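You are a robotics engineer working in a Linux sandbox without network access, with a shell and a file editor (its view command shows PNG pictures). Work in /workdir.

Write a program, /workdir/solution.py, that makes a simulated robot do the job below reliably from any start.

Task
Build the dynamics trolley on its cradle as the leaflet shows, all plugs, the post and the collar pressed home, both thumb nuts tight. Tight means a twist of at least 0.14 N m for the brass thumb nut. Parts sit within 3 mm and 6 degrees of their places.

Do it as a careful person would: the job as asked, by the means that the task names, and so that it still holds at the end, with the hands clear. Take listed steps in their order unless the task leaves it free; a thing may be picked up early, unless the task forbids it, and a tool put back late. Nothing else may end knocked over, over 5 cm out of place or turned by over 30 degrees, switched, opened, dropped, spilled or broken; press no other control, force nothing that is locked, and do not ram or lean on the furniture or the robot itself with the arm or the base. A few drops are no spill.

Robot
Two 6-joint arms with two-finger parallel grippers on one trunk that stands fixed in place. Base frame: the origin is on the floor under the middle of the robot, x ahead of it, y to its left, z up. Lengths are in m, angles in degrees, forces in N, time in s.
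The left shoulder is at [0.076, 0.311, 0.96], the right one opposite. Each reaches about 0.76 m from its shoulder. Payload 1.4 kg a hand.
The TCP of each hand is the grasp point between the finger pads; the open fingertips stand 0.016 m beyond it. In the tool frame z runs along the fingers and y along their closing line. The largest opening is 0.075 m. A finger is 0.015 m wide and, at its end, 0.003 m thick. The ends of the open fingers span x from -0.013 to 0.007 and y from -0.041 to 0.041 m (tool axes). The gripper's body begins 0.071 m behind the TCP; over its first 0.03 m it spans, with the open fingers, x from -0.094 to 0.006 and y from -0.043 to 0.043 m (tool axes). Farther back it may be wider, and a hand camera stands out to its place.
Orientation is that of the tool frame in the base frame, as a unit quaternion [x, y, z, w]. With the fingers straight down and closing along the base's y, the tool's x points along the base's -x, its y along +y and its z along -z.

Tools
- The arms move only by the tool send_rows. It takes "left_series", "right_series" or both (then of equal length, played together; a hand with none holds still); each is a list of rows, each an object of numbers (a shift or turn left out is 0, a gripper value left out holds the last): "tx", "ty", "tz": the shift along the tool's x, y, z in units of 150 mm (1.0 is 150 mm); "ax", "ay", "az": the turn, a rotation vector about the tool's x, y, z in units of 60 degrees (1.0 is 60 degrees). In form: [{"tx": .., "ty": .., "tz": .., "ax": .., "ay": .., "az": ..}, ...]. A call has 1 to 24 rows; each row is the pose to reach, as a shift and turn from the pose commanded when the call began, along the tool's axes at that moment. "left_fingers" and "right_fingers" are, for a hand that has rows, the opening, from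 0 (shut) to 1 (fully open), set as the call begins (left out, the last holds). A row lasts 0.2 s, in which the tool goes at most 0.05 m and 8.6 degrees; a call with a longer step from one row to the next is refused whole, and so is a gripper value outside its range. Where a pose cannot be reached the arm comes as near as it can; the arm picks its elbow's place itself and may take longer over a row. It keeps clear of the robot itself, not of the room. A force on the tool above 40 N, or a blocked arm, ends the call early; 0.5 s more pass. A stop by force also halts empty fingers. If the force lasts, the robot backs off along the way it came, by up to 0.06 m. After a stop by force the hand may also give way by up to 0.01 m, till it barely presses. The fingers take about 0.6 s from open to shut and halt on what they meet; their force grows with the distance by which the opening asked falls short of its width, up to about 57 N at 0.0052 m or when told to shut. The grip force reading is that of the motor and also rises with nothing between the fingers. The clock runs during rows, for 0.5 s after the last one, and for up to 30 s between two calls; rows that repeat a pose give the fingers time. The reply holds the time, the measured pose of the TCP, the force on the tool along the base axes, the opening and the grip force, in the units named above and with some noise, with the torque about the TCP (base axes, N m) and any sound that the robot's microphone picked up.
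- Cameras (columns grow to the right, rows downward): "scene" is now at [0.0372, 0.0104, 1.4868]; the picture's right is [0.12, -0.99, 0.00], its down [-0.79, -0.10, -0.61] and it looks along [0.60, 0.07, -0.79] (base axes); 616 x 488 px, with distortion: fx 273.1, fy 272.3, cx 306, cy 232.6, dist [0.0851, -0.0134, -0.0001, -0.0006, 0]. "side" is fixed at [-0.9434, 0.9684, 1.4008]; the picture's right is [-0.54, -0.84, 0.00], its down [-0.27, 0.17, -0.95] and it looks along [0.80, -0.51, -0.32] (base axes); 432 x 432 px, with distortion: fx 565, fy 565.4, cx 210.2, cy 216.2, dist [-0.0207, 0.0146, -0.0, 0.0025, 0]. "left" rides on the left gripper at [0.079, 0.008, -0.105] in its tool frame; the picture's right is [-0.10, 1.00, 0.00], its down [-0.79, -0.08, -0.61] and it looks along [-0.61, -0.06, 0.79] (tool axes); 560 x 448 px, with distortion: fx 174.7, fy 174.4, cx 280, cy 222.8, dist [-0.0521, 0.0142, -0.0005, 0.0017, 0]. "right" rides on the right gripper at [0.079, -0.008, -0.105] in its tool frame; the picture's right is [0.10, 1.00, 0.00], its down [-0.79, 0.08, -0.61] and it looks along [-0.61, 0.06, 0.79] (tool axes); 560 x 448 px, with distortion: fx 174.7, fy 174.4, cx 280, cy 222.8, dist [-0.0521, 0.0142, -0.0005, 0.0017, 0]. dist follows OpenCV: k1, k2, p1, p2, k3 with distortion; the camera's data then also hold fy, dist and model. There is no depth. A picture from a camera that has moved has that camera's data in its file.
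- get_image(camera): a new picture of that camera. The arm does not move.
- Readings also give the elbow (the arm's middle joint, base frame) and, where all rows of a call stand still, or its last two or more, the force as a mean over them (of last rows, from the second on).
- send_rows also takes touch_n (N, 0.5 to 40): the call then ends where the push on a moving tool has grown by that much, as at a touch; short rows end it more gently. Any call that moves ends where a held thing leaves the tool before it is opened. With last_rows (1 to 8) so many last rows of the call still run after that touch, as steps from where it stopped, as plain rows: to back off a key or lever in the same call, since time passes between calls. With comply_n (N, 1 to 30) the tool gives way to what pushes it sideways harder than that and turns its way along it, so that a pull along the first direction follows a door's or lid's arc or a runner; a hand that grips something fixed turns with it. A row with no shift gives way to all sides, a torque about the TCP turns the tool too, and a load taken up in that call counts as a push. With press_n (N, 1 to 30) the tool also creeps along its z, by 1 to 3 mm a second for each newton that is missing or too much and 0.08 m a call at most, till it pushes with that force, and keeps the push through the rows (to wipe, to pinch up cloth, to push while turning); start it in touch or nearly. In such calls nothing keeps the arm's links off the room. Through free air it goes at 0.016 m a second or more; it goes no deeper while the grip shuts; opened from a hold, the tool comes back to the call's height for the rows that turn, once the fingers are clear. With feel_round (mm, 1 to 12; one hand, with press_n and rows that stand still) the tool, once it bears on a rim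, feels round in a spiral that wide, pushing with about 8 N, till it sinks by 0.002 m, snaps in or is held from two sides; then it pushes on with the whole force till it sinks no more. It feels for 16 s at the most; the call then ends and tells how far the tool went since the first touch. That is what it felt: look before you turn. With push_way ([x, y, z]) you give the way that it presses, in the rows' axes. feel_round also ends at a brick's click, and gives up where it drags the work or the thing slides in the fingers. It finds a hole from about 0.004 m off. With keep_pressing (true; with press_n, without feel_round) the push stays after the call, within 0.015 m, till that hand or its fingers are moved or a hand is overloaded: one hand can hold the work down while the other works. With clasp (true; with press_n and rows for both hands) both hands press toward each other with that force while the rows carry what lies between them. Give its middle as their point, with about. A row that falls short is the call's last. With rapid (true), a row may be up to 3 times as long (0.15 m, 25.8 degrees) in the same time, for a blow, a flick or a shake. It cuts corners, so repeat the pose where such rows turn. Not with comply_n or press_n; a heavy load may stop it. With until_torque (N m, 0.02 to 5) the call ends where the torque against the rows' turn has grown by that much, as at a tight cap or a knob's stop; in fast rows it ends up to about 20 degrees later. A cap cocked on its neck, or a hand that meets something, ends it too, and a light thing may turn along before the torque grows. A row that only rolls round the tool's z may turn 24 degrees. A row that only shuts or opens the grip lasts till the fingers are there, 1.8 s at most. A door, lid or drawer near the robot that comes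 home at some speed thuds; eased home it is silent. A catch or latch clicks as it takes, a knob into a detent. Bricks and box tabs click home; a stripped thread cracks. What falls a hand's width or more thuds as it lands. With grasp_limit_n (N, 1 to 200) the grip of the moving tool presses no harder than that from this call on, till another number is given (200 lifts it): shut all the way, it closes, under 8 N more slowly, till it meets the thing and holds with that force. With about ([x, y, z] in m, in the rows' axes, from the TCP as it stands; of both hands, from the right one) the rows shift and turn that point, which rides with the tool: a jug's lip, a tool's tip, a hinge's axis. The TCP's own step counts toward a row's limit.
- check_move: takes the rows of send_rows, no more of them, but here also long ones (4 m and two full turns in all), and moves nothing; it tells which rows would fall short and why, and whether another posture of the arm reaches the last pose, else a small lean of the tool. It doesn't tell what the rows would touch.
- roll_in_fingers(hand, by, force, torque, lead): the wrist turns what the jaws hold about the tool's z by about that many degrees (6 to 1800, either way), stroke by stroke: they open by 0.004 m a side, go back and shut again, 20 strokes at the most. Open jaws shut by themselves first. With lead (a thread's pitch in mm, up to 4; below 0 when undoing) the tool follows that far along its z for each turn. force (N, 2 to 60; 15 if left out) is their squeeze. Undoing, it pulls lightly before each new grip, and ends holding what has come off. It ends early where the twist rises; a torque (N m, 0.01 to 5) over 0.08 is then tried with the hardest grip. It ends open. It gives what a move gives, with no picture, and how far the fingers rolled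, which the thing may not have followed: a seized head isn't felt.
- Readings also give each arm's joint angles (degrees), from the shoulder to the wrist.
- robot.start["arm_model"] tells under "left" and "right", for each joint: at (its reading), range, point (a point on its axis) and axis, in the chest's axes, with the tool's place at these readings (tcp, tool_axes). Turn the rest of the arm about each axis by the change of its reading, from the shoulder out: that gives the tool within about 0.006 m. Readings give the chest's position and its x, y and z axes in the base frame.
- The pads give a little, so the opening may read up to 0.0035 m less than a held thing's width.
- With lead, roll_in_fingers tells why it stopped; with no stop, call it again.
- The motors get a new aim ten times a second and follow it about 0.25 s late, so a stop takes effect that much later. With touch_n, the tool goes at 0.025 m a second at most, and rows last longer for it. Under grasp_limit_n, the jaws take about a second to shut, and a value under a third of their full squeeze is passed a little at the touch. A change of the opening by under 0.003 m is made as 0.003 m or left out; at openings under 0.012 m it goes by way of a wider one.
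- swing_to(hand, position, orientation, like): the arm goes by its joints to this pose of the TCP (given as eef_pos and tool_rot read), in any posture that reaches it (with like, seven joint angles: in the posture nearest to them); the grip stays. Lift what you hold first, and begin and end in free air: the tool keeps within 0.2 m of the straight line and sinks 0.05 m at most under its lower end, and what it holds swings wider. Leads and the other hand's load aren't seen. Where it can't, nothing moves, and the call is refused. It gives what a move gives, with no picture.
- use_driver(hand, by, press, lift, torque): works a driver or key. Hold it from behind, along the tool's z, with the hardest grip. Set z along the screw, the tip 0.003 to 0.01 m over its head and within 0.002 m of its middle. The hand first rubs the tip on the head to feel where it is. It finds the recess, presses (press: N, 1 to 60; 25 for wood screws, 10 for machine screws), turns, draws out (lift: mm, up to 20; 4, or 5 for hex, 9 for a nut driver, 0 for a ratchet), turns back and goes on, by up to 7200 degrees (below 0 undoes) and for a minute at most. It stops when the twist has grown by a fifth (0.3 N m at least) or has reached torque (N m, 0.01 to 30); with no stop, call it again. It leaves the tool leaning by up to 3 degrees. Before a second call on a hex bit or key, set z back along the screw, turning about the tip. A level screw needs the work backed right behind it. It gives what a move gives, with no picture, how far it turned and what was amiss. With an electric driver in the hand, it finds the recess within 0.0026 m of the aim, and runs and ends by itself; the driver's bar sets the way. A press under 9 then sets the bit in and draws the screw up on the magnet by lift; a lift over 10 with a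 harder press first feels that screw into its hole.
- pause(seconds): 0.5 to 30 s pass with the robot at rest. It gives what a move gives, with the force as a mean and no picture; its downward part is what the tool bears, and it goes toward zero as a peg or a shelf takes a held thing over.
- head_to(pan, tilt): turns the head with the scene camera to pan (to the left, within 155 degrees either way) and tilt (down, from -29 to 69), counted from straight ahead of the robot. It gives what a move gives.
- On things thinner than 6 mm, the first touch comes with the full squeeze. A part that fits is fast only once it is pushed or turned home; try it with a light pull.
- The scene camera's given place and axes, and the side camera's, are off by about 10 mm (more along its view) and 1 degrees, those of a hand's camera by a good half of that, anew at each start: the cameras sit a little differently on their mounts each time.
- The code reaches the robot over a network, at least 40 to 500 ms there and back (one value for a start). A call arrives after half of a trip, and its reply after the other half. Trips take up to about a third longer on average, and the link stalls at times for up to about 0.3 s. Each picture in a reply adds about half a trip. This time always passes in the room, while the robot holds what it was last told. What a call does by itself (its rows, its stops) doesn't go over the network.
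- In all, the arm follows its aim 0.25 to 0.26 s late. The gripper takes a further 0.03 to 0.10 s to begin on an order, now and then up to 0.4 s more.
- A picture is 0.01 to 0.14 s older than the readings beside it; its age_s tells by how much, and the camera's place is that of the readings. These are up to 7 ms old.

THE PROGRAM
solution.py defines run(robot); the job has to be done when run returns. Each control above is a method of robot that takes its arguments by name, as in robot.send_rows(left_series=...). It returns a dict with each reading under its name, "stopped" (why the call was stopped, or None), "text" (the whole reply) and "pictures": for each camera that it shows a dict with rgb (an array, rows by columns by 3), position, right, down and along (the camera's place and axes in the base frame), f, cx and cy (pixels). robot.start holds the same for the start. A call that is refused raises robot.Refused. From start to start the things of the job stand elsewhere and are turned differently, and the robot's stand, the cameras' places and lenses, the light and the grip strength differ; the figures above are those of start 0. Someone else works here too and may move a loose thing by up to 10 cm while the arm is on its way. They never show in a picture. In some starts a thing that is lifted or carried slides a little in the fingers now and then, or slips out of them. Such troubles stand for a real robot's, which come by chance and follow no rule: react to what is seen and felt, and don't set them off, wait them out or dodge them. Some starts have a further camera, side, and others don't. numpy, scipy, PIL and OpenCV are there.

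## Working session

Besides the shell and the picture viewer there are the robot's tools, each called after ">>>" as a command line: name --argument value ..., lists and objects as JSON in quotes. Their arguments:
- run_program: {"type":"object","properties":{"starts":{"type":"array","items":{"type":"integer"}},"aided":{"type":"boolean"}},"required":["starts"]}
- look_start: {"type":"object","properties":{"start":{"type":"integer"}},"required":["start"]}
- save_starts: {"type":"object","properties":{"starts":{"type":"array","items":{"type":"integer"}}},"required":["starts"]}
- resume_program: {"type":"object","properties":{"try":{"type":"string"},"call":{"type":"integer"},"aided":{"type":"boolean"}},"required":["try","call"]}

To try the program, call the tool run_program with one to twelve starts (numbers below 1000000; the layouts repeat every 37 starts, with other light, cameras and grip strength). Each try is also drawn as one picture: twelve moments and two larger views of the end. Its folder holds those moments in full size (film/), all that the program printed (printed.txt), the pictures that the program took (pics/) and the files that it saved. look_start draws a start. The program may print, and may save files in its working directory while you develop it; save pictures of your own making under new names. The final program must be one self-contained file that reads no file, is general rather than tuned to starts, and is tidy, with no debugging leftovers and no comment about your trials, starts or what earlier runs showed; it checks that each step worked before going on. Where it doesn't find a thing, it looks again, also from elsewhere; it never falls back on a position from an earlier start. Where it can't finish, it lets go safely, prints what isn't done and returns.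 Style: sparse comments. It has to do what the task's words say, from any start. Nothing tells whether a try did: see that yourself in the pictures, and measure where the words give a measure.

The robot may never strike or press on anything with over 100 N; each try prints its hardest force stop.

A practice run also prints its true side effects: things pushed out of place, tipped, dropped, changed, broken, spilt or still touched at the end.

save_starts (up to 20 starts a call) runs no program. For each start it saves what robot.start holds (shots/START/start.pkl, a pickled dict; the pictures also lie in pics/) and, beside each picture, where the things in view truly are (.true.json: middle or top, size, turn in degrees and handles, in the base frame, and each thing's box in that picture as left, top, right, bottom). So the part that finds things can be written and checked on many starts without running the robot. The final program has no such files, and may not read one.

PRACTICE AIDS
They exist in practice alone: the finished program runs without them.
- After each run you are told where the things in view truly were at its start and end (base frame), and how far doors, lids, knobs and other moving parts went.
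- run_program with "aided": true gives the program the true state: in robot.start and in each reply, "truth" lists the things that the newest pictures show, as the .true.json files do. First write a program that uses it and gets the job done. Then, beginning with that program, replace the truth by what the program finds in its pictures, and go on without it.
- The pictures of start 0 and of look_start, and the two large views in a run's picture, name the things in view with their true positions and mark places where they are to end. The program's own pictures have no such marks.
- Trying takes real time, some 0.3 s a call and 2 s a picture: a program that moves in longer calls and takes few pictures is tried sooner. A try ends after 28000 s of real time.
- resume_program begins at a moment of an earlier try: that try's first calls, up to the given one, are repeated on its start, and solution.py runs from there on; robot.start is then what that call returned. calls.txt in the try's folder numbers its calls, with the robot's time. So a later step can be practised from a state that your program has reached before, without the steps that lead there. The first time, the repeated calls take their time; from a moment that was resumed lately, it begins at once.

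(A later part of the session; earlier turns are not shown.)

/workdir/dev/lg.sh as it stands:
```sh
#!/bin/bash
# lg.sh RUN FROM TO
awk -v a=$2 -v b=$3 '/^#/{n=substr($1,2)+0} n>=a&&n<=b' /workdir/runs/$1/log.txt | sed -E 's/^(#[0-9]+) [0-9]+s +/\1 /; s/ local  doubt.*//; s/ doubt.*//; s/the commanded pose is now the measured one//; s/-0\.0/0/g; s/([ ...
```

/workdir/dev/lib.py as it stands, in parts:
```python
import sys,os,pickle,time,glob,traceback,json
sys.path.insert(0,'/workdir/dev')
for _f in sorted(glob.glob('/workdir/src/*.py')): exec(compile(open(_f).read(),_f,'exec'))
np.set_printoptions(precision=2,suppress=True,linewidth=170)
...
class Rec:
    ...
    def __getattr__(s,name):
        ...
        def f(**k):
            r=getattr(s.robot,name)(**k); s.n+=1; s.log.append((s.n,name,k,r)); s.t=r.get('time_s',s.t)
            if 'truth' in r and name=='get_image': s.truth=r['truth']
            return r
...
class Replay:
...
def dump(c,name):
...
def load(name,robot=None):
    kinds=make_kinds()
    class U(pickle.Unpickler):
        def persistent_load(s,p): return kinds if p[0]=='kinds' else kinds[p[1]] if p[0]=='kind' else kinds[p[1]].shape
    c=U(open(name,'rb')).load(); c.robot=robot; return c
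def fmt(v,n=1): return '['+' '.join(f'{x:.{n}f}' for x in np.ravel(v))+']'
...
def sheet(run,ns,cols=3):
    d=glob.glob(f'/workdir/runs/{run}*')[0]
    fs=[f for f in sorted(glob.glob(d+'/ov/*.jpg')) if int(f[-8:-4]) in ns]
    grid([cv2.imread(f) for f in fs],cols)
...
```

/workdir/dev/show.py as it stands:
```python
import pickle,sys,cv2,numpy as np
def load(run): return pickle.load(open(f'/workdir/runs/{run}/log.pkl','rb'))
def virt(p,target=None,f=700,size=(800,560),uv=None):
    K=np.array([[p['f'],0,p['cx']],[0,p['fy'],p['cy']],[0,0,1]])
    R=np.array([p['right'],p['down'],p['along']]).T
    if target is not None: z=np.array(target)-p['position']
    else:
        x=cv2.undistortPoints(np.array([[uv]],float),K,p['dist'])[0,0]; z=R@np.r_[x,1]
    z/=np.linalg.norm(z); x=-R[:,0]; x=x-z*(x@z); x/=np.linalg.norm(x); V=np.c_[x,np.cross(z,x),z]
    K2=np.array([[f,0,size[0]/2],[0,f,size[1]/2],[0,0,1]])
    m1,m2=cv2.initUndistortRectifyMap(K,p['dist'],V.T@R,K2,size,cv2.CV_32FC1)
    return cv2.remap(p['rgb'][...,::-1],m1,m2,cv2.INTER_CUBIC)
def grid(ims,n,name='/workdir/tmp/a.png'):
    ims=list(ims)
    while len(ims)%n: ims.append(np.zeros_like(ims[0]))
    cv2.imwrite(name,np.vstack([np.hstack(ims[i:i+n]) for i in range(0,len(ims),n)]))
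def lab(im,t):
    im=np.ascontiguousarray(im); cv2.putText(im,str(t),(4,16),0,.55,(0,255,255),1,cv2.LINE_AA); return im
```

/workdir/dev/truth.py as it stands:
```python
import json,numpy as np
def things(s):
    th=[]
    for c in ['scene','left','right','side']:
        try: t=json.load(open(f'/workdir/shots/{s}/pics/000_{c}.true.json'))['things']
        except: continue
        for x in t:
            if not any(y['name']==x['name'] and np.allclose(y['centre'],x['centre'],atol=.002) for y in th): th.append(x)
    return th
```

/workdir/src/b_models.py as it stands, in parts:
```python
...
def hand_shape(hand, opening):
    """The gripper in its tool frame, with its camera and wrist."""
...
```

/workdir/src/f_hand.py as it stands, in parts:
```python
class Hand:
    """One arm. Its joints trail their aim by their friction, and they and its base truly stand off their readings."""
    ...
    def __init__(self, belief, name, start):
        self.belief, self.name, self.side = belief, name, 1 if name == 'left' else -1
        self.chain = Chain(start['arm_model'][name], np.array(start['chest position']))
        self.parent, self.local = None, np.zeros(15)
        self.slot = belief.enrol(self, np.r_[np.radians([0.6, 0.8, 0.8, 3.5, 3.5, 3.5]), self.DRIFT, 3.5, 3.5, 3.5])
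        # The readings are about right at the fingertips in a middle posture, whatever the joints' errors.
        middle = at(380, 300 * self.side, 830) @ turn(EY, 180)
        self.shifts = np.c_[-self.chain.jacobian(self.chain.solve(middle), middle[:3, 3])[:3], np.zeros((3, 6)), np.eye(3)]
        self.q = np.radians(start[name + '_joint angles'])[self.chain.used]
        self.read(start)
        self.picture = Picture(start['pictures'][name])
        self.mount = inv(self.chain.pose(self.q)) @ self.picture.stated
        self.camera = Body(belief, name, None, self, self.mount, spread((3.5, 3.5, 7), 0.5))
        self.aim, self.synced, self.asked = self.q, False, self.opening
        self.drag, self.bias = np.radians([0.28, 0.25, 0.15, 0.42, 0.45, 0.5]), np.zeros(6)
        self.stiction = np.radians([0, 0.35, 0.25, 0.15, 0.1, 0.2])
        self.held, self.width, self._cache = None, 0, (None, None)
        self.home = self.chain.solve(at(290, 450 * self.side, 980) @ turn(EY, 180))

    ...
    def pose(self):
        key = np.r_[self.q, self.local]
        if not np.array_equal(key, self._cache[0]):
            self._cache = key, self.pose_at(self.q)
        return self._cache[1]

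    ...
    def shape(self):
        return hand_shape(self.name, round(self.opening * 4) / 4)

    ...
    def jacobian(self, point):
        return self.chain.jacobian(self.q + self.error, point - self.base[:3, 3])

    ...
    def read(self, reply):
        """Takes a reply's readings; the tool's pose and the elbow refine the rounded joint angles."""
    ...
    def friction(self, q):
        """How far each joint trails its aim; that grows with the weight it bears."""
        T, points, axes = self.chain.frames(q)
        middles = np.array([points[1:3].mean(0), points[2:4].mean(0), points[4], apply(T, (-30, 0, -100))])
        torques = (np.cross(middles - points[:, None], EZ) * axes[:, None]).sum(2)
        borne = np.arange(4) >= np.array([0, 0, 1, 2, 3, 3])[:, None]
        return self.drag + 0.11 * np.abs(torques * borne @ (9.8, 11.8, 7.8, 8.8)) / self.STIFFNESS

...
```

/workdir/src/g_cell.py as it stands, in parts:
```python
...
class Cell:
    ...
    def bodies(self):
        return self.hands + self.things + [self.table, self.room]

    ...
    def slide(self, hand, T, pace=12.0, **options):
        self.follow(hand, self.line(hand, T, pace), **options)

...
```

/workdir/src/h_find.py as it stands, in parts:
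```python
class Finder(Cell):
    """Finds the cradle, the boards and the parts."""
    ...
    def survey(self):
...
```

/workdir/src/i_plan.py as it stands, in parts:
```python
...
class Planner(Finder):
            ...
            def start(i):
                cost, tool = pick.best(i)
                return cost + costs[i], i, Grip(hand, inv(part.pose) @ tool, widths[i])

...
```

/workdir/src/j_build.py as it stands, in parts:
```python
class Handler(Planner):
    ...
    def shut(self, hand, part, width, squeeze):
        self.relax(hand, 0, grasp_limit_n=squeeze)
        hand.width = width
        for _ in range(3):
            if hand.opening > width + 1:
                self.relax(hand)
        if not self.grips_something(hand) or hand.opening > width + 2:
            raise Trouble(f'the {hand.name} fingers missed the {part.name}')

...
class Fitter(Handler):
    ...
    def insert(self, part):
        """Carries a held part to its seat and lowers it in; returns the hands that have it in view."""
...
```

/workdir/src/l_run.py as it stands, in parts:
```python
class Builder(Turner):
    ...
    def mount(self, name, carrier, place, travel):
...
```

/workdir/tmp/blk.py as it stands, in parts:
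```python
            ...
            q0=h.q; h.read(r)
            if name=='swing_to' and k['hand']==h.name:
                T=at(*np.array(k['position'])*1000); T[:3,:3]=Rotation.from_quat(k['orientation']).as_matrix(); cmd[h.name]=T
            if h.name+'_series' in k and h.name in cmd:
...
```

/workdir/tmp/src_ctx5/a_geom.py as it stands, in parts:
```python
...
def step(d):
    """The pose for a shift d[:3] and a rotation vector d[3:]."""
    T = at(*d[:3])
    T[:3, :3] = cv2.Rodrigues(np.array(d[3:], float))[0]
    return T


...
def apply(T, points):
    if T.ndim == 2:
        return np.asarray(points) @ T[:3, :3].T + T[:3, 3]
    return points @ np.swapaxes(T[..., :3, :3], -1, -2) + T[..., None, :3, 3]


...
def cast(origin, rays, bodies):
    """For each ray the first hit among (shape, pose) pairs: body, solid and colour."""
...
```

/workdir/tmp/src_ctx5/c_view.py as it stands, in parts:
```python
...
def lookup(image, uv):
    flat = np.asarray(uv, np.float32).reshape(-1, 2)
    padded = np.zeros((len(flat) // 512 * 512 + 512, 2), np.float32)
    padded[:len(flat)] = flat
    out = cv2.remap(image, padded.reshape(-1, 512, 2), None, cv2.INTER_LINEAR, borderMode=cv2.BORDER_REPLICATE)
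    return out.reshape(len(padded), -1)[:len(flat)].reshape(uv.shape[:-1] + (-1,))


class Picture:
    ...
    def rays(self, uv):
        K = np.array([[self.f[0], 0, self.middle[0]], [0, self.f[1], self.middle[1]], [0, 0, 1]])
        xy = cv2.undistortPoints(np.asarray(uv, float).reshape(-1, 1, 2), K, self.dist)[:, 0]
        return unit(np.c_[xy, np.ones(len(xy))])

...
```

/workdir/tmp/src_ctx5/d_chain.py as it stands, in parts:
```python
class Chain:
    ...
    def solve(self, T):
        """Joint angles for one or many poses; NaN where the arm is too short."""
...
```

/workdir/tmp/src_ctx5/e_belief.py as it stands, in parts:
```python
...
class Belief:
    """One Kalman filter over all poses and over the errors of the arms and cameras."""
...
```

```bash
cd /workdir && for s in 19 23 33; do echo "== $s"; grep -n -E "DONE|attempt|PLAN" runs/023_start$s/log.txt | cut -c1-130; done; dev/lg.sh 023_start33 0 135
```

```text
== 19
7:#16 33s PLAN wheel set 1.7 [('l', 7, 5)] 3s
27:#52 92s DONE 0 wheel set
28:#52 92s PLAN wheel set 1.2 [('l', 7, 0)] 2s
48:The wheel set, attempt 1: the wheel set is not home.
51:#93 161s PLAN wheel set 1.2 [('l', 7, 7)] 2s
72:#131 216s DONE 1 wheel set
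73:#131 216s PLAN ballast 1.9 [('l', 60, 20)] 1s
94:#170 272s DONE 2 ballast
95:#170 272s PLAN keeper 2.6 [('r', 17, 30)] 2s
117:#210 340s DONE 3 keeper
121:#217 355s PLAN keeper 8.2 [('l', 14, 52), ('r', 17, 93)] 1s
152:The keeper, attempt 1: the keeper is not home.
155:#286 470s PLAN keeper 1.5 [('l', 17, 10)] 0s
165:The keeper, attempt 2: the keeper is not home.
168:#311 507s PLAN keeper 1.9 [('l', 17, 11)] 0s
177:The keeper, attempt 3: the keeper is not home.
180:#335 544s PLAN keeper 1.9 [('l', 17, 13)] 0s
189:The keeper, attempt 4: the keeper is not home.
192:#359 580s PLAN keeper 2.1 [('l', 17, 13)] 0s
216:The keeper, attempt 5: the keeper is not home.
219:#410 656s PLAN keeper 1.7 [('l', 17, 13)] 0s
242:The keeper, attempt 6: the keeper is not home.
245:    c.mount(*STEPS[k]); c.say('DONE',k,STEPS[k][0]); dump(c,f's{r.n}.pkl')
== 23
7:#16 31s PLAN wheel set 1.1 [('l', 7, 0)] 3s
27:#52 85s DONE 0 wheel set
28:#52 85s PLAN wheel set 1.2 [('l', 7, 0)] 2s
48:The wheel set, attempt 1: the wheel set is not home.
51:#97 158s PLAN wheel set 1.3 [('l', 7, 10)] 2s
72:#131 205s DONE 1 wheel set
73:#131 205s PLAN ballast 1.3 [('l', 60, 0)] 1s
93:The ballast, attempt 1: the ballast is not home.
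99:#180 283s PLAN ballast inf [] 1s
100:The ballast, attempt 2: no grip brings the ballast to its place.
107:#193 310s PLAN ballast 5.9 [('l', 60, 12), ('r', 30, 88)] 1s
112:The ballast, attempt 3: the ballast is not where it was.
125:#219 364s PLAN ballast 6.7 [('l', 60, 30), ('r', 30, 150)] 1s
131:The ballast, attempt 4: the left fingers missed the ballast.
142:The ballast, attempt 5: the right arm stopped: stopped in row 7 (right hand): the arm was blocked (forearm on something outsid
150:The ballast, attempt 6: the left arm is held up.
153:    c.mount(*STEPS[k]); c.say('DONE',k,STEPS[k][0]); dump(c,f's{r.n}.pkl')
== 33
7:#16 40s PLAN wheel set 5.0 [('l', 7, 0), ('r', 7, 60)] 4s
37:#69 156s DONE 0 wheel set
38:#69 156s PLAN wheel set 2.2 [('l', 7, 10)] 2s
58:The wheel set, attempt 1: the wheel set is not home.
61:#113 244s PLAN wheel set 3.0 [('l', 7, 49)] 1s
67:The wheel set, attempt 2: the left fingers do not get to the wheel set.
70:#133 290s PLAN wheel set 3.1 [('l', 7, 55)] 1s
91:The wheel set, attempt 3: the wheel set is not home.
94:#180 385s PLAN wheel set 3.0 [('l', 7, 49)] 1s
115:The wheel set, attempt 4: the wheel set is not home.
118:#226 476s PLAN wheel set 3.3 [('l', 7, 44)] 2s
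139:#263 545s DONE 1 wheel set
140:#263 545s PLAN ballast 4.0 [('l', 60, 39)] 1s
160:#300 615s DONE 2 ballast
161:#300 615s PLAN keeper 5.0 [('r', 17, 40)] 3s
180:The keeper, attempt 1: the right arm cannot reach.
181:The keeper, attempt 2: the right arm cannot reach.
182:The keeper, attempt 3: the right arm cannot reach.
183:The keeper, attempt 4: the right arm is held up.
186:#357 735s PLAN keeper 3.8 [('r', 17, 38)] 0s
195:The keeper, attempt 5: the keeper is not home.
198:#384 787s PLAN keeper 3.8 [('r', 17, 29)] 0s
207:The keeper, attempt 6: the keeper is not home.
210:    c.mount(*STEPS[k]); c.say('DONE',k,STEPS[k][0]); dump(c,f's{r.n}.pkl')
#8 look l board 0.64 keeper 0.63
#10 look l cradle 0.51 chassis 0.70
#13 look r board 0.72 post 0.22
#15 TRUTH axle keeper [78 -60 -15] [0.58, 0.121, 0.749] 31.0 90
#15 look r cradle 0.64 chassis 0.67
#16 surveyed
#16 PLAN wheel set 5.0 [('l', 7, 0), ('r', 7, 60)] 4s
#18 look l board 0.68 wheel set 0.69
#20 look l board 0.57 wheel set 0.64
#22 settle 0.92 in 1
#23 closed 7.0/7.4 [-0.9 0 -0.8][0.1 -0.1 -0.1]
#24 look l board 0.67 wheel set 0.58
#26 hold l wheel set 0.62 n310 moved [0 -0.3 -0.1][0.1 0.1 0.2] 7.0
#28 hold l wheel set 0.42 n260 moved [0 0 0][-0.1 -0.1 0.2] 7.0
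#30 look r wheel set 0.48 wheel set 0.48 local [0.3 -0.3 -0.3][-0.2 -0.5 1.0]
#32 hold l wheel set 0.56 n243 moved [-0.1 -1.7 -0.6][1.4 -0.4 2.4] 7.0
#33 look r wheel set 0.42 wheel set 0.42 local [0.4 -1.6 -0.7][0.8 -0.6 1.9]
#34 settle 0.68 in 0
#35 closed 7.4/7.4 [0.4 -0.2 0.1][-0.2 -0.4 0.2]
#36 look l wheel set 0.53 wheel set 0.53
#37 look r wheel set 0.42 wheel set 0.42
#40 hold r wheel set 0.43 n165 moved [-1.5 -0.8 0.2][0.3 0.2 0.7] 7.0
#41 look l wheel set 0.42 wheel set 0.42 local [-5.3 -1.0 -0.2][-0.3 -0.9 2.0]
#48 look r cradle 0.65 chassis 0.65
#48 hold r wheel set 0.58 n207 moved [-0.7 0.2 0][0.2 0.2 -1.0] 7.0
#49 look l cradle 0.40 wheel set 0.73 local [-6.0 -0.9 -0.2][-0.1 -0.5 0.4]
#51 look r cradle 0.68 chassis 0.63
#51 hold r wheel set 0.56 n201 moved [-0.1 0 -0.1][0.1 0 -0.2] 7.0
#52 look l cradle 0.40 wheel set 0.71 local [-6.1 -0.9 -0.3][0 -0.4 0.3]
#57 settle 0.40 in 5
#57 offset [1.4 0 12.0] 0.6 [3.2 0.9 -0.9] 7.0
#58 offset [-0.6 0.2 5.2] 0.3 [-4.2 0.1 -0.4] 7.0
#59 offset [-0.3 -0.9 -1.4] 0.1 [-0.3 -0.3 2.0] 7.0
#66 look r cradle 0.69 wheel set 0.58
#67 look l cradle 0.39 wheel set 0.76
#69 offset [-0.2 0.2 -0.6] 0.1  
#69 DONE 0 wheel set
#69 PLAN wheel set 2.2 [('l', 7, 10)] 2s
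#71 look l board 0.63 wheel set 0.71
#73 look l board 0.55 wheel set 0.71
#76 settle 0.56 in 2
#77 closed 7.0/7.4 [0.5 0.2 0.5][-0.1 0 -0.2]
#78 look l board 0.51 wheel set 0.68
#80 hold l wheel set 0.71 n267 moved [-0.1 0 -0.1][0.1 0 -0.3] 7.0
#84 look l cradle 0.63 wheel set 0.63
#84 hold l wheel set 0.63 n222 moved [0.1 0.2 -0.1][0 0 -0.3] 7.0
#85 look r cradle 0.58 wheel set 0.53 local [-0.1 1.3 0][-0.1 0.2 -1.0]
#87 look l cradle 0.63 wheel set 0.63
#87 hold l wheel set 0.68 n225 moved [0.1 0.1 0][0 0.1 -0.2] 7.0
#88 look r cradle 0.59 wheel set 0.45 local [-0.1 1.6 0][-0.2 0.2 -1.3]
#95 settle 2.59 in 7
#95 offset [-0.6 0.2 8.2] 0.2 [-1.0 -0.1 -1.4] 7.0
#96 offset [-0.7 -0.3 6.5] 0.1 [-5.4 2.1 0.6] 7.0
#97 offset [0 1.0 4.4] 0.1 [0 0.3 3.9] 7.0
#104 look l cradle 0.68 wheel set 0.70
#105 look r cradle 0.59 wheel set 0.49
#106 offset [1.0 0.1 3.4] 6.7  
The wheel set, attempt 1: the wheel set is not home.
#110 look l cradle 0.54 wheel set 0.61
#113 look l cradle 0.61 wheel set 0.69
#113 PLAN wheel set 3.0 [('l', 7, 49)] 1s
#113 offset [1.5 0.2 1.3] 6.6  
#116 look l cradle 0.62 wheel set 0.68
#118 look l cradle 0.56 wheel set 0.60
#124 settle 5.37 in 5
#124 closed 24.0/7.4 [-3.9 1.5 -2.5][-0.1 0.1 0.3]
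The wheel set, attempt 2: the left fingers do not get to the wheel set.
#130 look l cradle 0.54 wheel set 0.63
#133 look l cradle 0.60 wheel set 0.71
#133 PLAN wheel set 3.1 [('l', 7, 55)] 1s
#133 offset [1.1 0.3 1.9] 7.2  
```

```bash
cd /workdir && python3 -c "
import sys; sys.path.insert(0,'dev')
from lib import *
sheet('023_start33',[87,88,104,105,110,113,116,118,130])
"; python3 tmp/jl.py 023_start33 86 103
```

```text
86 l 3 dq [0.02 -0.54 2.75 -3.77 -0.91 0.27] aim-q [0.25 -2.12 0.46 -0.96 -0.73 0.51] tcp [548.7 37.4 818.7] F [7.5 -1.6 -2.3] 7.0 
89 l 2 dq [0.01 -0.25 0.70 -0.54 -0.01 0.20] aim-q [0.23 -0.20 -0.24 -0.43 -0.29 0.31] tcp [548.1 37.4 817.9] F [1.3 -0.3 -0.2] 7.0 
90 l 2 dq [0.02 -0.14 0.06 -0.09 0.02 -0.20] aim-q [0.21 -0.41 -0.51 -0.34 -0.32 -0.07] tcp [548.5 37.1 818.9] F [-3.8 0.6 -2.6] 7.0 
91 l 2 dq [0.01 -0.03 -0.03 -0.00 -0.01 0.03] aim-q [0.20 -0.55 -0.48 -0.28 -0.30 -0.10] tcp [548.7 36.9 819.4] F [-2.7 1.1 -0.6] 7.0 
92 l 2 dq [-0.02 -0.05 -0.20 -0.30 0.01 -0.01] aim-q [0.22 -0.50 -0.28 0.05 -0.02 -0.09] tcp [550.9 36.2 821.1] F [2.8 -0.9 -0.9] 7.0 
93 l 2 dq [0.03 -0.02 0.43 0.24 0.02 0.17] aim-q [0.19 -0.37 -0.71 -0.06 -0.04 -0.10] tcp [547.9 37.1 818.9] F [4.7 -1.7 -0.2] 7.0 
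94 l 2 dq [0.03 -0.07 0.19 -0.29 0.18 0.04] aim-q [0.16 -0.51 -0.89 -0.10 -0.15 -0.16] tcp [548.5 37.2 818.6] F [-0.8 0.8 -1.7] 7.0 
95 l 2 dq [-0.01 -0.05 0.01 -0.05 0.00 -0.05] aim-q [0.17 -0.55 -0.90 -0.23 -0.15 -0.12] tcp [548.8 37.1 819.1] F [-1.0 -0.1 -1.4] 7.0 
96 l 3 dq [0.02 0.24 -0.07 -0.10 -0.07 -0.00] aim-q [0.15 1.41 -0.76 -0.13 -0.08 -0.12] tcp [548.8 36.7 817.4] F [-5.4 2.1 0.6] 7.0 
97 l 4 dq [-0.31 0.09 0.42 -0.47 -0.46 -0.27] aim-q [-0.03 1.81 0.83 -1.71 -0.53 -0.67] tcp [549.6 38.4 815.3] F [0.0 0.3 3.9] 7.0 
98 l 3 dq [0.09 0.01 0.00 -0.01 -0.09 0.03] aim-q [0.29 1.83 0.88 -1.78 0.80 -0.21] tcp [549.0 37.3 815.3] F [-1.9 1.7 4.9] 7.0 
99 l 3 dq [-0.07 0.03 0.02 0.10 0.02 0.07] aim-q [0.08 2.68 1.42 2.34 1.32 0.75] tcp [548.7 38.2 814.8] F [0.2 1.0 6.2] 7.0 
100 l 2 dq [0.02 -0.13 0.02 -0.02 -0.03 -0.01] aim-q [-0.00 0.87 0.44 0.99 0.48 0.24] tcp [548.9 37.9 815.9] F [0.1 0.5 3.1] 7.0 
101 l 2 dq [0.03 -0.06 -0.06 -0.06 0.01 -0.00] aim-q [-0.01 -0.19 -0.07 0.02 -0.10 -0.05] tcp [549.4 37.4 816.8] F [4.3 -0.5 1.0] 7.0 
102 l 2 dq [-0.01 -0.02 0.05 -0.03 -0.02 -0.00] aim-q [0.02 -0.22 -0.18 -0.01 -0.08 -0.05] tcp [549.4 37.5 816.8] F [1.5 -0.4 0.9] 24.0 
103 l 7 dq [-0.02 -0.95 -7.79 8.81 0.01 0.01] aim-q [0.06 -2.01 -0.04 0.21 -0.06 -0.05] tcp [549.8 37.5 859.0] F [8.4 -3.4 0.0] 24.0 
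left q [23 61 42 60 58 -65] fric [0.24 1.55 0.76 0.74 0.80 0.61]
[[-4.6 -1.7 -3.7 -3.7  1.3 -0.8]
 [-8.5  0.7  1.5  1.5  2.5  0. ]
 [-0.  -9.3 -5.2 -0.8 -1.  -0. ]]
right q [17 59 67 -1 60 39] fric [0.26 1.55 0.79 1.29 0.75 0.61]
[[ -4.9  -1.8  -4.1  -2.5   2.1  -0.1]
 [  9.8  -0.5  -1.2  -0.7  -1.7   0.5]
 [  0.  -10.4  -6.5  -2.5  -1.1   0.6]]
```

View /workdir/tmp/a.png

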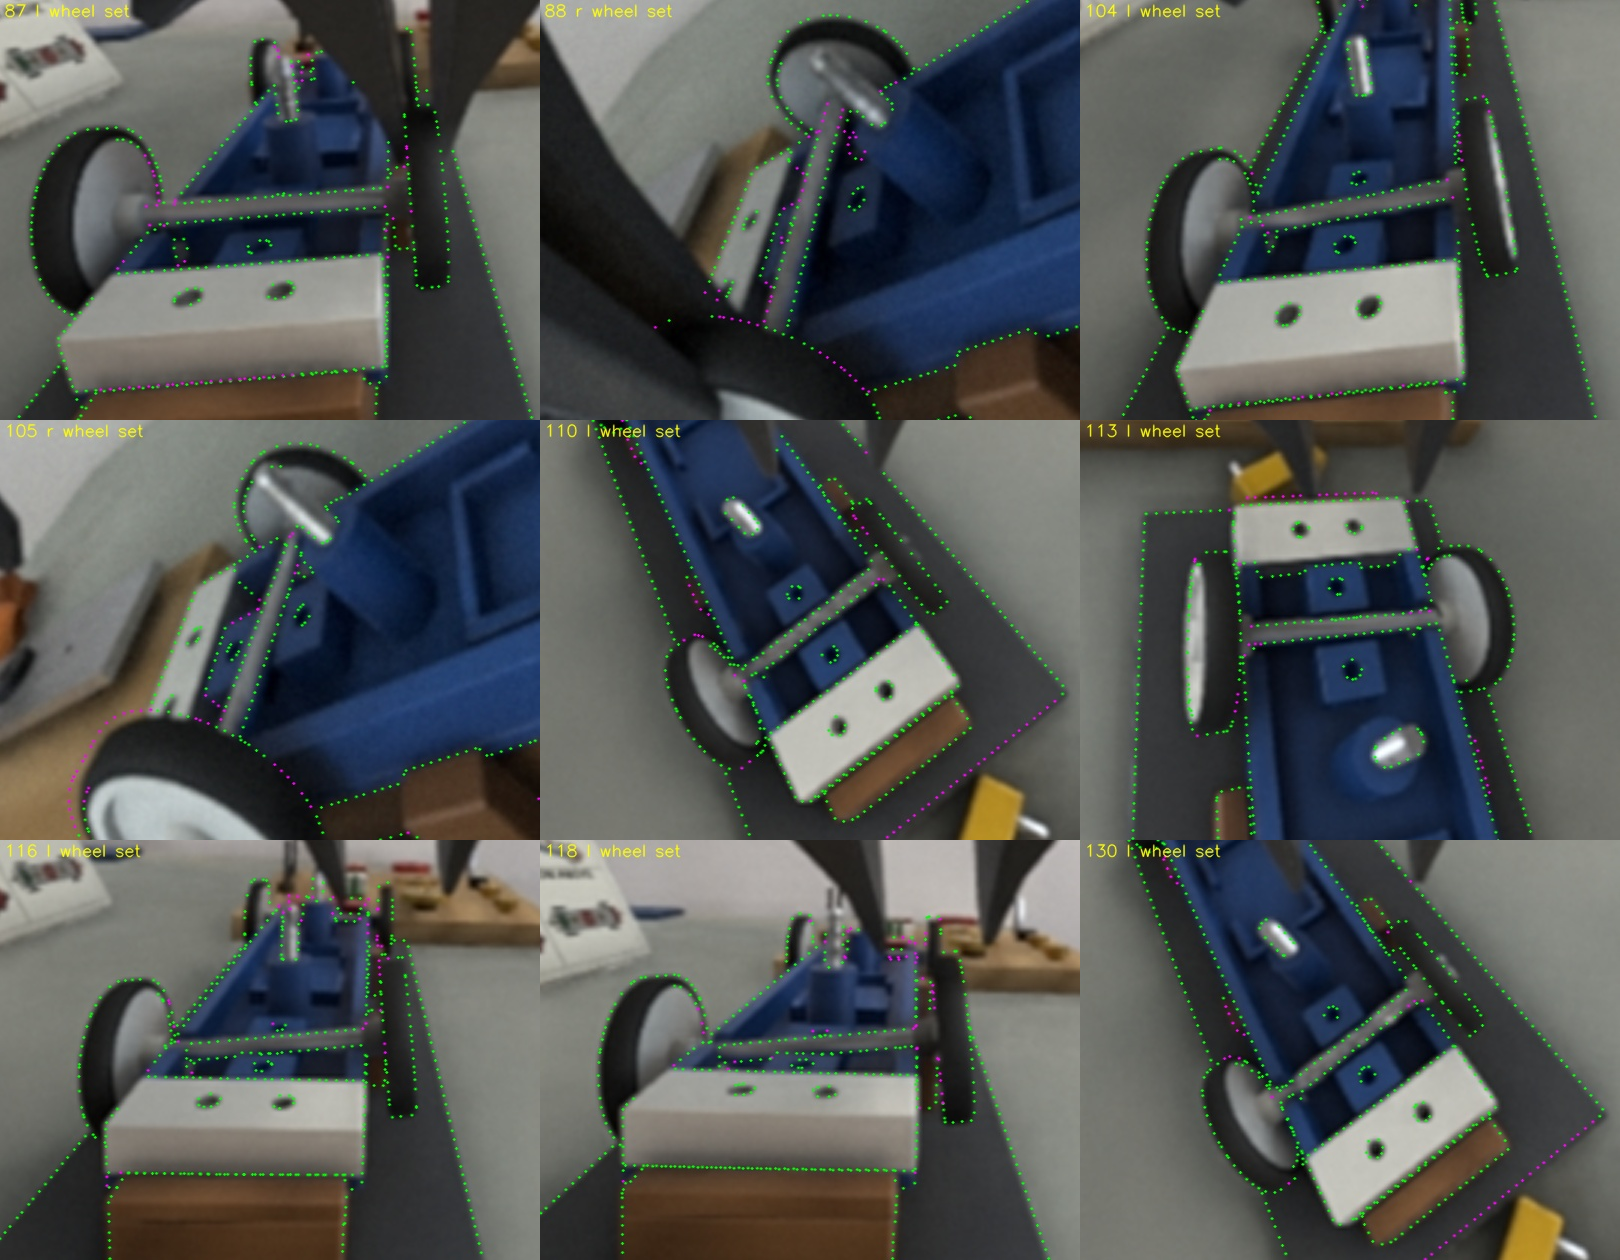

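```bash
cd /workdir && rm -rf tmp/src_023 && cp -r src tmp/src_023 && sed 's#/workdir/src/#/workdir/tmp/src_023/#' dev/lib.py > tmp/lib023.py && cat > tmp/mkset.py <<'EOF'
import sys; sys.path.insert(0,'/workdir/dev'); sys.path.insert(0,'/workdir/tmp')
from lib023 import *
class C(Builder):
    def look(s,hand,*wanted):
        before=[b.pose for b in s.bodies()]
        sc=super().look(hand,*wanted); s.keep(hand,wanted,sc); return sc
    def keep(s,hand,wanted,sc):
        B=s.bodies(); p=hand.picture
        out.append(dict(n=s.robot.n,hand=hand.name,data=s.robot.log[s.robot.i-1][3]['pictures'][hand.name],cam=hand.camera.pose,poses=[b.pose for b in B],open=[h.opening for h in s.hands],
          wanted=[B.index(b) for b in wanted],scores={B.index(b):v for b,v in sc.items()},held=[B.index(h.held) if h.held else None for h in s.hands],truth=s.robot.truth))
    def check_hold(s,part,*o):
        try: super().check_hold(part,*o)
        finally:
            if out[-1]['n']==s.robot.n: out[-1]['poses']=[b.pose for b in s.bodies()]; out[-1]['wanted'].append(s.bodies().index(part))
for st in sys.argv[1:]:
    out=[]; r=Replay(f'023_start{st}/'); c=C(r)
    try:
        c.survey()
        for k in range(17): c.mount(*STEPS[k])
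    except Exception as e: print(st,'end',r.n,repr(e)[:100])
    pickle.dump(out,open(f'tmp/set{st}.pkl','wb')); print(st,len(out),flush=True)
EOF
(OMP_NUM_THREADS=1 python3 tmp/mkset.py 7 2 0 > tmp/mk1.txt 2>&1 &) ; OMP_NUM_THREADS=1 python3 tmp/mkset.py 33 19 23 > tmp/mk2.txt 2>&1; sleep 20; cat tmp/mk1.txt tmp/mk2.txt | cut -c1-150
```

```text
Traceback (most recent call last):
  File "/workdir/tmp/mkset.py", line 16, in <module>
    out=[]; r=Replay(f'023_start{st}/'); c=C(r)
              ~~~~~~^^^^^^^^^^^^^^^^^^^
  File "/workdir/tmp/lib023.py", line 27, in __init__
    def __init__(s,run): s.start,s.log=pickle.load(open(glob.glob(f'/workdir/runs/{run}*/log.pkl')[0],'rb')); s.i=0; s.n=0; s.t=0; s.truth=None
                                                        ~~~~~~~~~~~~~~~~~~~~~~~~~~~~~~~~~~~~~~~~~~^^^
IndexError: list index out of range
Traceback (most recent call last):
  File "/workdir/tmp/mkset.py", line 16, in <module>
    out=[]; r=Replay(f'023_start{st}/'); c=C(r)
              ~~~~~~^^^^^^^^^^^^^^^^^^^
  File "/workdir/tmp/lib023.py", line 27, in __init__
    def __init__(s,run): s.start,s.log=pickle.load(open(glob.glob(f'/workdir/runs/{run}*/log.pkl')[0],'rb')); s.i=0; s.n=0; s.t=0; s.truth=None
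                                                        ~~~~~~~~~~~~~~~~~~~~~~~~~~~~~~~~~~~~~~~~~~^^^
IndexError: list index out of range
```

```bash
cd /workdir && sed -i 's#runs/{run}\*/log.pkl#runs/{run}/log.pkl#' tmp/lib023.py dev/lib.py && sed -i "s#023_start{st}/#023_start{st}#" tmp/mkset.py && (OMP_NUM_THREADS=1 python3 tmp/mkset.py 7 2 0 > tmp/mk1.txt 2>&1 &) ; OMP_NUM_THREADS=1 python3 tmp/mkset.py 33 19 23 > tmp/mk2.txt 2>&1; sleep 5; cat tmp/mk1.txt tmp/mk2.txt | grep -v attempt | cut -c1-150
```

```text
numpy/linalg/_linalg.py:2431: RuntimeWarning: invalid v
  r = _umath_linalg.det(a, signature=signature)
7 end 343 LinAlgError('SVD did not converge')
7 95
2 end 196 LinAlgError('SVD did not converge')
2 48
0 end 177 Trouble('the ballast could not be fitted')
0 42
33 end 402 Trouble('the keeper could not be fitted')
33 102
19 end 457 Trouble('the keeper could not be fitted')
19 118
23 end 257 Trouble('the ballast could not be fitted')
23 72
```

```bash
cd /workdir && ls -la tmp/set*.pkl
cat > tmp/shade.py <<'EOF'
import sys; sys.path.insert(0,'/workdir/dev')
from lib import *
st=pickle.load(open('/workdir/shots/0/start.pkl','rb'))
class R: start=st
c=Finder(R()); B=c.bodies()
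def scene(e): return [(hand_shape(HANDS[k],round(e['open'][k]*4)/4) if k<2 else b.shape,T) for k,(b,T) in enumerate(zip(B,e['poses']))]
if __name__=='__main__':
  stats=collections.defaultdict(list)
  for s in (7,2,0,33,19,23):
    D=pickle.load(open(f'tmp/set{s}.pkl','rb')); rows=collections.defaultdict(list)
    for e in D[:60]:
        p=Picture(e['data']); sc=scene(e); cam=e['cam']
        uv=np.stack(np.meshgrid(np.arange(2,560,3.),np.arange(2,448,3.)),-1); rays=p.rays(uv)@cam[:3,:3].T
        body,solid,col=cast(cam[:3,3],rays,sc); rgb=lookup(p.rgb,uv).reshape(-1,3)
        nz=np.zeros(len(rays)); face=np.zeros(len(rays)); dep=np.zeros(len(rays))
        for b,k in set(zip(body,solid)):
            if b<0: continue
            m=(body==b)&(solid==k); sh,T=sc[b]; pl=sh.solids[k].planes; o=apply(inv(T),cam[:3,3]); d=rays[m]@T[:3,:3]
            rate=pl[:,:3]@d.T; t=-(pl[:,:3]@o+pl[:,3])[:,None]/np.where(rate==0,1e-12,rate); t=np.where(rate<0,t,-np.inf); f=t.argmax(0); nz[m]=(pl[f,:3]@T[:3,:3].T)[:,2]; dep[m]=t.max(0)
        key=(body*1000+solid*10+np.round(nz*2)+2).reshape(uv.shape[:2]).astype(np.float32)
        inner=(cv2.erode(key,np.ones((3,3)))==cv2.dilate(key,np.ones((3,3)))).ravel()&(col[:,0]>=0)&(dep<450)
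        tab=inner&(body==len(B)-2)
        if tab.sum()<50: continue
        ref=np.median(rgb[tab],0)/np.array(GREY)
        for b in list(set(e['wanted']))+[0,1]:
            for cc in set(map(tuple,col[inner&(body==b)])):
                for z in (-1,-.5,0,.5,1):
                    m=inner&(body==b)&(col==cc).all(1)&(np.round(nz*2)/2==z)
                    if m.sum()>=4: rows[(B[b].name if b>1 else 'hand',tuple(int(x) for x in cc),z)].append(np.median(rgb[m],0)/ref)
    for k,v in rows.items():
        if len(v)>=2: stats[k].append((s,np.median(v,0),np.std(np.log(np.array(v).sum(1))),len(v)))
  for k in sorted(stats):
    v=stats[k]
    if len(v)>=3:
        m=np.median([x[1] for x in v],0); print(k,'obs',fmt(m,0),'ratio',f'{m.sum()/sum(k[1]):.2f}','per start',fmt([x[1].sum()/sum(k[1]) for x in v],2),'sd',f'{np.mean([x[2] for x in v]):.2f}')
EOF
python3 tmp/shade.py
```

```text
-rw-r--r-- 1 agent agent 31909424 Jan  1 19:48 tmp/set0.pkl
-rw-r--r-- 1 agent agent 89648452 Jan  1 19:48 tmp/set19.pkl
-rw-r--r-- 1 agent agent 36467413 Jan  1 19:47 tmp/set2.pkl
-rw-r--r-- 1 agent agent 54701676 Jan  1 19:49 tmp/set23.pkl
-rw-r--r-- 1 agent agent 77491875 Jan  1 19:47 tmp/set33.pkl
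-rw-r--r-- 1 agent agent 72166488 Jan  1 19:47 tmp/set7.pkl
('ballast', (66, 65, 70), 0) obs [56 52 53] ratio 0.80 per start [0.62 0.79 0.66 1.35 0.85 0.82] sd 0.29
('ballast', (66, 65, 70), 1) obs [66 68 69] ratio 1.01 per start [1.02 1.14 0.93 1.84 0.99 0.93] sd 0.27
('board', (175, 132, 86), 0) obs [124 99 69] ratio 0.74 per start [0.93 0.90 0.56 0.74 0.54] sd 0.17
('board', (175, 132, 86), 1) obs [181 147 100] ratio 1.09 per start [1.11 1.06 1.10 1.54 1.08 1.05] sd 0.19
('brass mass', (150, 116, 40), 1) obs [160 126 54] ratio 1.11 per start [1.48 1.48 0.98 1.04 0.92 1.17] sd 0.08
('chassis', (40, 72, 132), 0) obs [19 40 74] ratio 0.55 per start [0.56 0.68 0.51 0.58 0.56 0.46] sd 0.30
('chassis', (40, 72, 132), 1) obs [29 41 65] ratio 0.55 per start [0.56 0.77 0.54 0.54 0.55 0.58] sd 0.33
('chassis', (160, 157, 155), 0) obs [119 117 113] ratio 0.74 per start [0.69 0.73 0.67 1.19 0.75 0.84] sd 0.25
('chassis', (165, 38, 35), 0) obs [136 32 20] ratio 0.79 per start [0.62 0.91 0.84 0.73 0.78] sd 0.54
('chassis', (165, 38, 35), 1) obs [181 52 44] ratio 1.17 per start [1.14 1.30 0.98 0.87 1.19 1.23] sd 0.16
('chassis', (212, 208, 202), 0) obs [48 49 54] ratio 0.24 per start [0.23 0.86 0.19 0.68 0.25 0.23] sd 0.34
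('chassis', (212, 208, 202), 1) obs [223 218 203] ratio 1.04 per start [1.04 0.99 1.04 0.96 1.03 1.09] sd 0.10
('cradle', (70, 69, 70), 0) obs [54 55 55] ratio 0.78 per start [0.79 0.78 0.81 0.63 0.83 0.68] sd 0.11
('cradle', (70, 69, 70), 1) obs [58 58 58] ratio 0.83 per start [0.86 0.79 0.78 0.85 0.82 0.88] sd 0.15
('cradle', (112, 70, 38), 0) obs [91 61 37] ratio 0.86 per start [0.86 0.87 0.85 0.83 0.83 0.94] sd 0.26
('cradle', (112, 70, 38), 1) obs [118 80 51] ratio 1.13 per start [1.15 1.12 1.02 1.09 1.16 1.17] sd 0.16
('deck', (40, 39, 41), 0) obs [48 51 50] ratio 1.24 per start [0.70 1.24 1.32] sd 0.05
('deck', (40, 39, 41), 1) obs [50 51 50] ratio 1.26 per start [1.28 1.10 1.79 2.15 1.23 1.21] sd 0.04
('deck', (40, 110, 55), 1) obs [61 121 72] ratio 1.24 per start [1.23 1.11 1.67 2.13 1.23 1.14] sd 0.18
('deck', (150, 148, 152), 0) obs [116 103 81] ratio 0.66 per start [0.66 1.10 0.60] sd 0.16
('deck', (150, 148, 152), 1) obs [162 163 161] ratio 1.08 per start [1.08 0.97 1.37 1.78 1.08 0.97] sd 0.22
('hand', (68, 67, 67), -1) obs [46 43 43] ratio 0.65 per start [0.88 0.97 0.52 0.52 0.55 0.74] sd 0.16
('hand', (68, 67, 67), -0.5) obs [48 46 43] ratio 0.68 per start [0.63 0.74 0.64 0.72 0.76 0.64] sd 0.23
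('hand', (68, 67, 67), 0) obs [62 60 57] ratio 0.88 per start [0.92 0.78 0.74 0.88 0.93 0.90] sd 0.28
('hand', (68, 67, 67), 0.5) obs [49 48 46] ratio 0.71 per start [0.73 0.68 0.62 0.78 0.69 0.95] sd 0.25
('hand', (68, 67, 67), 1) obs [50 50 50] ratio 0.74 per start [0.62 0.74 0.86 0.81 0.62] sd 0.27
('keeper', (195, 145, 25), 0) obs [161 119 29] ratio 0.85 per start [0.87 0.82 0.90 0.55] sd 0.13
('keeper', (195, 145, 25), 1) obs [205 164 61] ratio 1.18 per start [1.08 1.15 1.28 1.54 1.15 1.43] sd 0.24
('wheel set', (40, 39, 41), 0) obs [28 26 26] ratio 0.67 per start [0.54 0.65 0.68 0.83 0.70 0.56] sd 0.22
('wheel set', (40, 39, 41), 0.5) obs [37 36 34] ratio 0.89 per start [0.88 0.83 0.90 0.96 0.78 0.94] sd 0.25
('wheel set', (40, 39, 41), 1) obs [42 42 40] ratio 1.03 per start [0.99 1.02 1.16 1.04 1.19 1.02] sd 0.31
('wheel set', (180, 173, 162), 1) obs [137 145 133] ratio 0.80 per start [0.80 0.59 1.25] sd 0.21
('wheel set', (190, 183, 172), 0) obs [159 159 148] ratio 0.86 per start [0.87 0.92 0.84 0.94 0.81 0.75] sd 0.29
```

```bash
cd /workdir && cat > tmp/wt.py <<'EOF'
import sys; sys.path.insert(0,'/workdir/dev'); sys.path.insert(0,'/workdir/tmp')
from lib import *
st0=pickle.load(open('shots/0/start.pkl','rb'))
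for s in (7,2,0,33,19,23):
    st,log=pickle.load(open(f'runs/023_start{s}/log.pkl','rb')); b=Belief(); H=[Hand(b,n,st0) for n in HANDS]
    cmd={}; sc=np.repeat([150,np.pi/3],3); R={h.name:[] for h in H}
    for n,name,k,r in log:
        if name=='get_image': continue
        if r['stopped']: break
        for h in H:
            q0=h.q; h.read(r)
            if name=='swing_to' and k['hand']==h.name:
                T=at(*np.array(k['position'])*1000); T[:3,:3]=Rotation.from_quat(k['orientation']).as_matrix(); cmd[h.name]=T
            if h.name+'_series' in k and h.name in cmd:
                rows=k[h.name+'_series']; Ts=[cmd[h.name]@step(np.array([w.get(x,0) for x in ('tx','ty','tz','ax','ay','az')])*sc) for w in rows]; cmd[h.name]=Ts[-1]
                if len(Ts)>=4 and 'grasp_limit_n' not in k:
                    A=h.chain.solve(np.array(Ts)); way=np.sign(A[-2]-A[-3])*(np.abs(A[-2]-A[-3])>.002)*(np.sign(A[-2]-A[-3])==np.sign(A[-3]-A[-4]))*(np.abs(h.q-q0)>.01)*(np.abs(A[-1]-A[-2])<1e-4)
                    load=h.jacobian(h.pose[:3,3])[2]/(np.array([72,72,72,10,10,10])*1000)
                    R[h.name].append((A[-1]-h.q,way,h.friction(h.q),load,59<h.opening<60.2,h.friction(h.q)-h.drag))
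    for nm in R:
        e,way,fr,load,bal,gr=map(np.array,zip(*R[nm])); out=[]
        for j in range(6):
            m=(way[:,j]!=0)&~bal; X=np.c_[way[m,j]*fr[m,j],np.ones(m.sum())]
            if m.sum()<5: out.append('-'); continue
            p=np.linalg.lstsq(X,e[m,j],rcond=None)[0]; res=e[m,j]-X@p
            t=f'x{p[0]:.2f} b{np.degrees(p[1]):+.2f} sd{np.degrees(res.std()):.2f}'
            m=(way[:,j]!=0)&bal
            if m.sum() and j in (1,2): t+=' W'+fmt((e[m,j]-way[m,j]*fr[m,j]*p[0]-p[1])/load[m,j])
            out.append(t)
        print(s,nm[0],len(e),' | '.join(out))
EOF
python3 tmp/wt.py
```

```text
7 l 42 x0.60 b-0.10 sd0.18 | x1.03 b-0.19 sd0.20 W[3.4 3.7 -0.7] | x1.16 b-0.22 sd0.35 W[2.1 -4.5 -0.6] | x0.95 b+0.00 sd0.30 | x1.07 b-0.07 sd0.16 | x1.21 b-0.03 sd0.24
7 r 18 x1.14 b-0.15 sd0.17 | x0.62 b+0.30 sd0.76 | x0.91 b-0.22 sd0.61 | x0.85 b+0.05 sd0.34 | x1.29 b-0.08 sd0.20 | x1.06 b-0.18 sd0.25
2 l 35 x0.82 b-0.09 sd0.17 | x0.94 b-0.17 sd0.42 W[3.6 2.3] | x0.85 b+0.04 sd0.44 W[3.1 -0.1 2.0] | x0.53 b-0.14 sd0.38 | x1.32 b-0.01 sd0.18 | x1.33 b+0.01 sd0.14
2 r 13 x0.73 b-0.17 sd0.09 | x0.85 b-0.14 sd0.32 | x0.92 b-0.15 sd0.48 | x0.83 b-0.09 sd0.30 | x1.30 b+0.00 sd0.22 | x1.44 b+0.06 sd0.10
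0 l 35 x0.44 b-0.09 sd0.20 | x0.95 b-0.25 sd0.28 W[3.5 2.7 0.9] | x1.22 b-0.08 sd0.36 W[1.8 1.4 3.1] | x1.14 b-0.13 sd0.30 | x1.23 b-0.06 sd0.29 | x0.96 b+0.03 sd0.13
0 r 14 x0.49 b-0.12 sd0.17 | x0.79 b-0.30 sd0.38 | x0.81 b+0.11 sd0.91 | x0.91 b-0.18 sd0.58 | - | x1.11 b-0.21 sd0.07
33 l 72 x0.86 b-0.04 sd0.13 | x1.00 b-0.23 sd0.40 W[2.9 -0.5 1.5] | x0.88 b-0.13 sd0.48 W[4.3 6.0 -3.1] | x0.83 b-0.06 sd0.39 | x1.17 b-0.04 sd0.15 | x1.35 b-0.12 sd0.21
33 r 45 x0.67 b-0.09 sd0.14 | x0.72 b+0.18 sd0.99 | x1.13 b-0.50 sd0.90 | x0.72 b+0.15 sd0.56 | x0.69 b+0.21 sd0.93 | x1.18 b-0.06 sd0.18
19 l 97 x0.88 b+0.03 sd0.14 | x0.81 b-0.07 sd0.80 W[4.3 3.2 0.6] | x1.09 b-0.22 sd0.37 W[2.9 -2.7 2.6] | x1.01 b+0.04 sd0.38 | x1.46 b+0.02 sd0.15 | x1.31 b+0.15 sd0.27
19 r 33 x0.60 b-0.13 sd0.13 | x0.76 b+0.02 sd0.71 | x0.76 b+0.05 sd0.61 | x0.95 b-0.07 sd0.35 | x1.48 b+0.14 sd0.51 | x1.38 b-0.02 sd0.19
23 l 69 x0.70 b-0.00 sd0.20 | x0.95 b-0.18 sd0.30 W[3.5 2.0 0.2] | x1.06 b-0.16 sd0.50 W[2.7 1.4 6.7 -5.6] | x1.05 b-0.10 sd0.36 | x1.51 b+0.04 sd0.21 | x1.32 b+0.08 sd0.19
23 r 13 x0.54 b-0.11 sd0.11 | x0.93 b-0.13 sd0.23 | x1.12 b-0.16 sd0.44 | x0.68 b+0.16 sd0.42 | x1.60 b+0.03 sd0.19 | x1.07 b-0.06 sd0.15
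```

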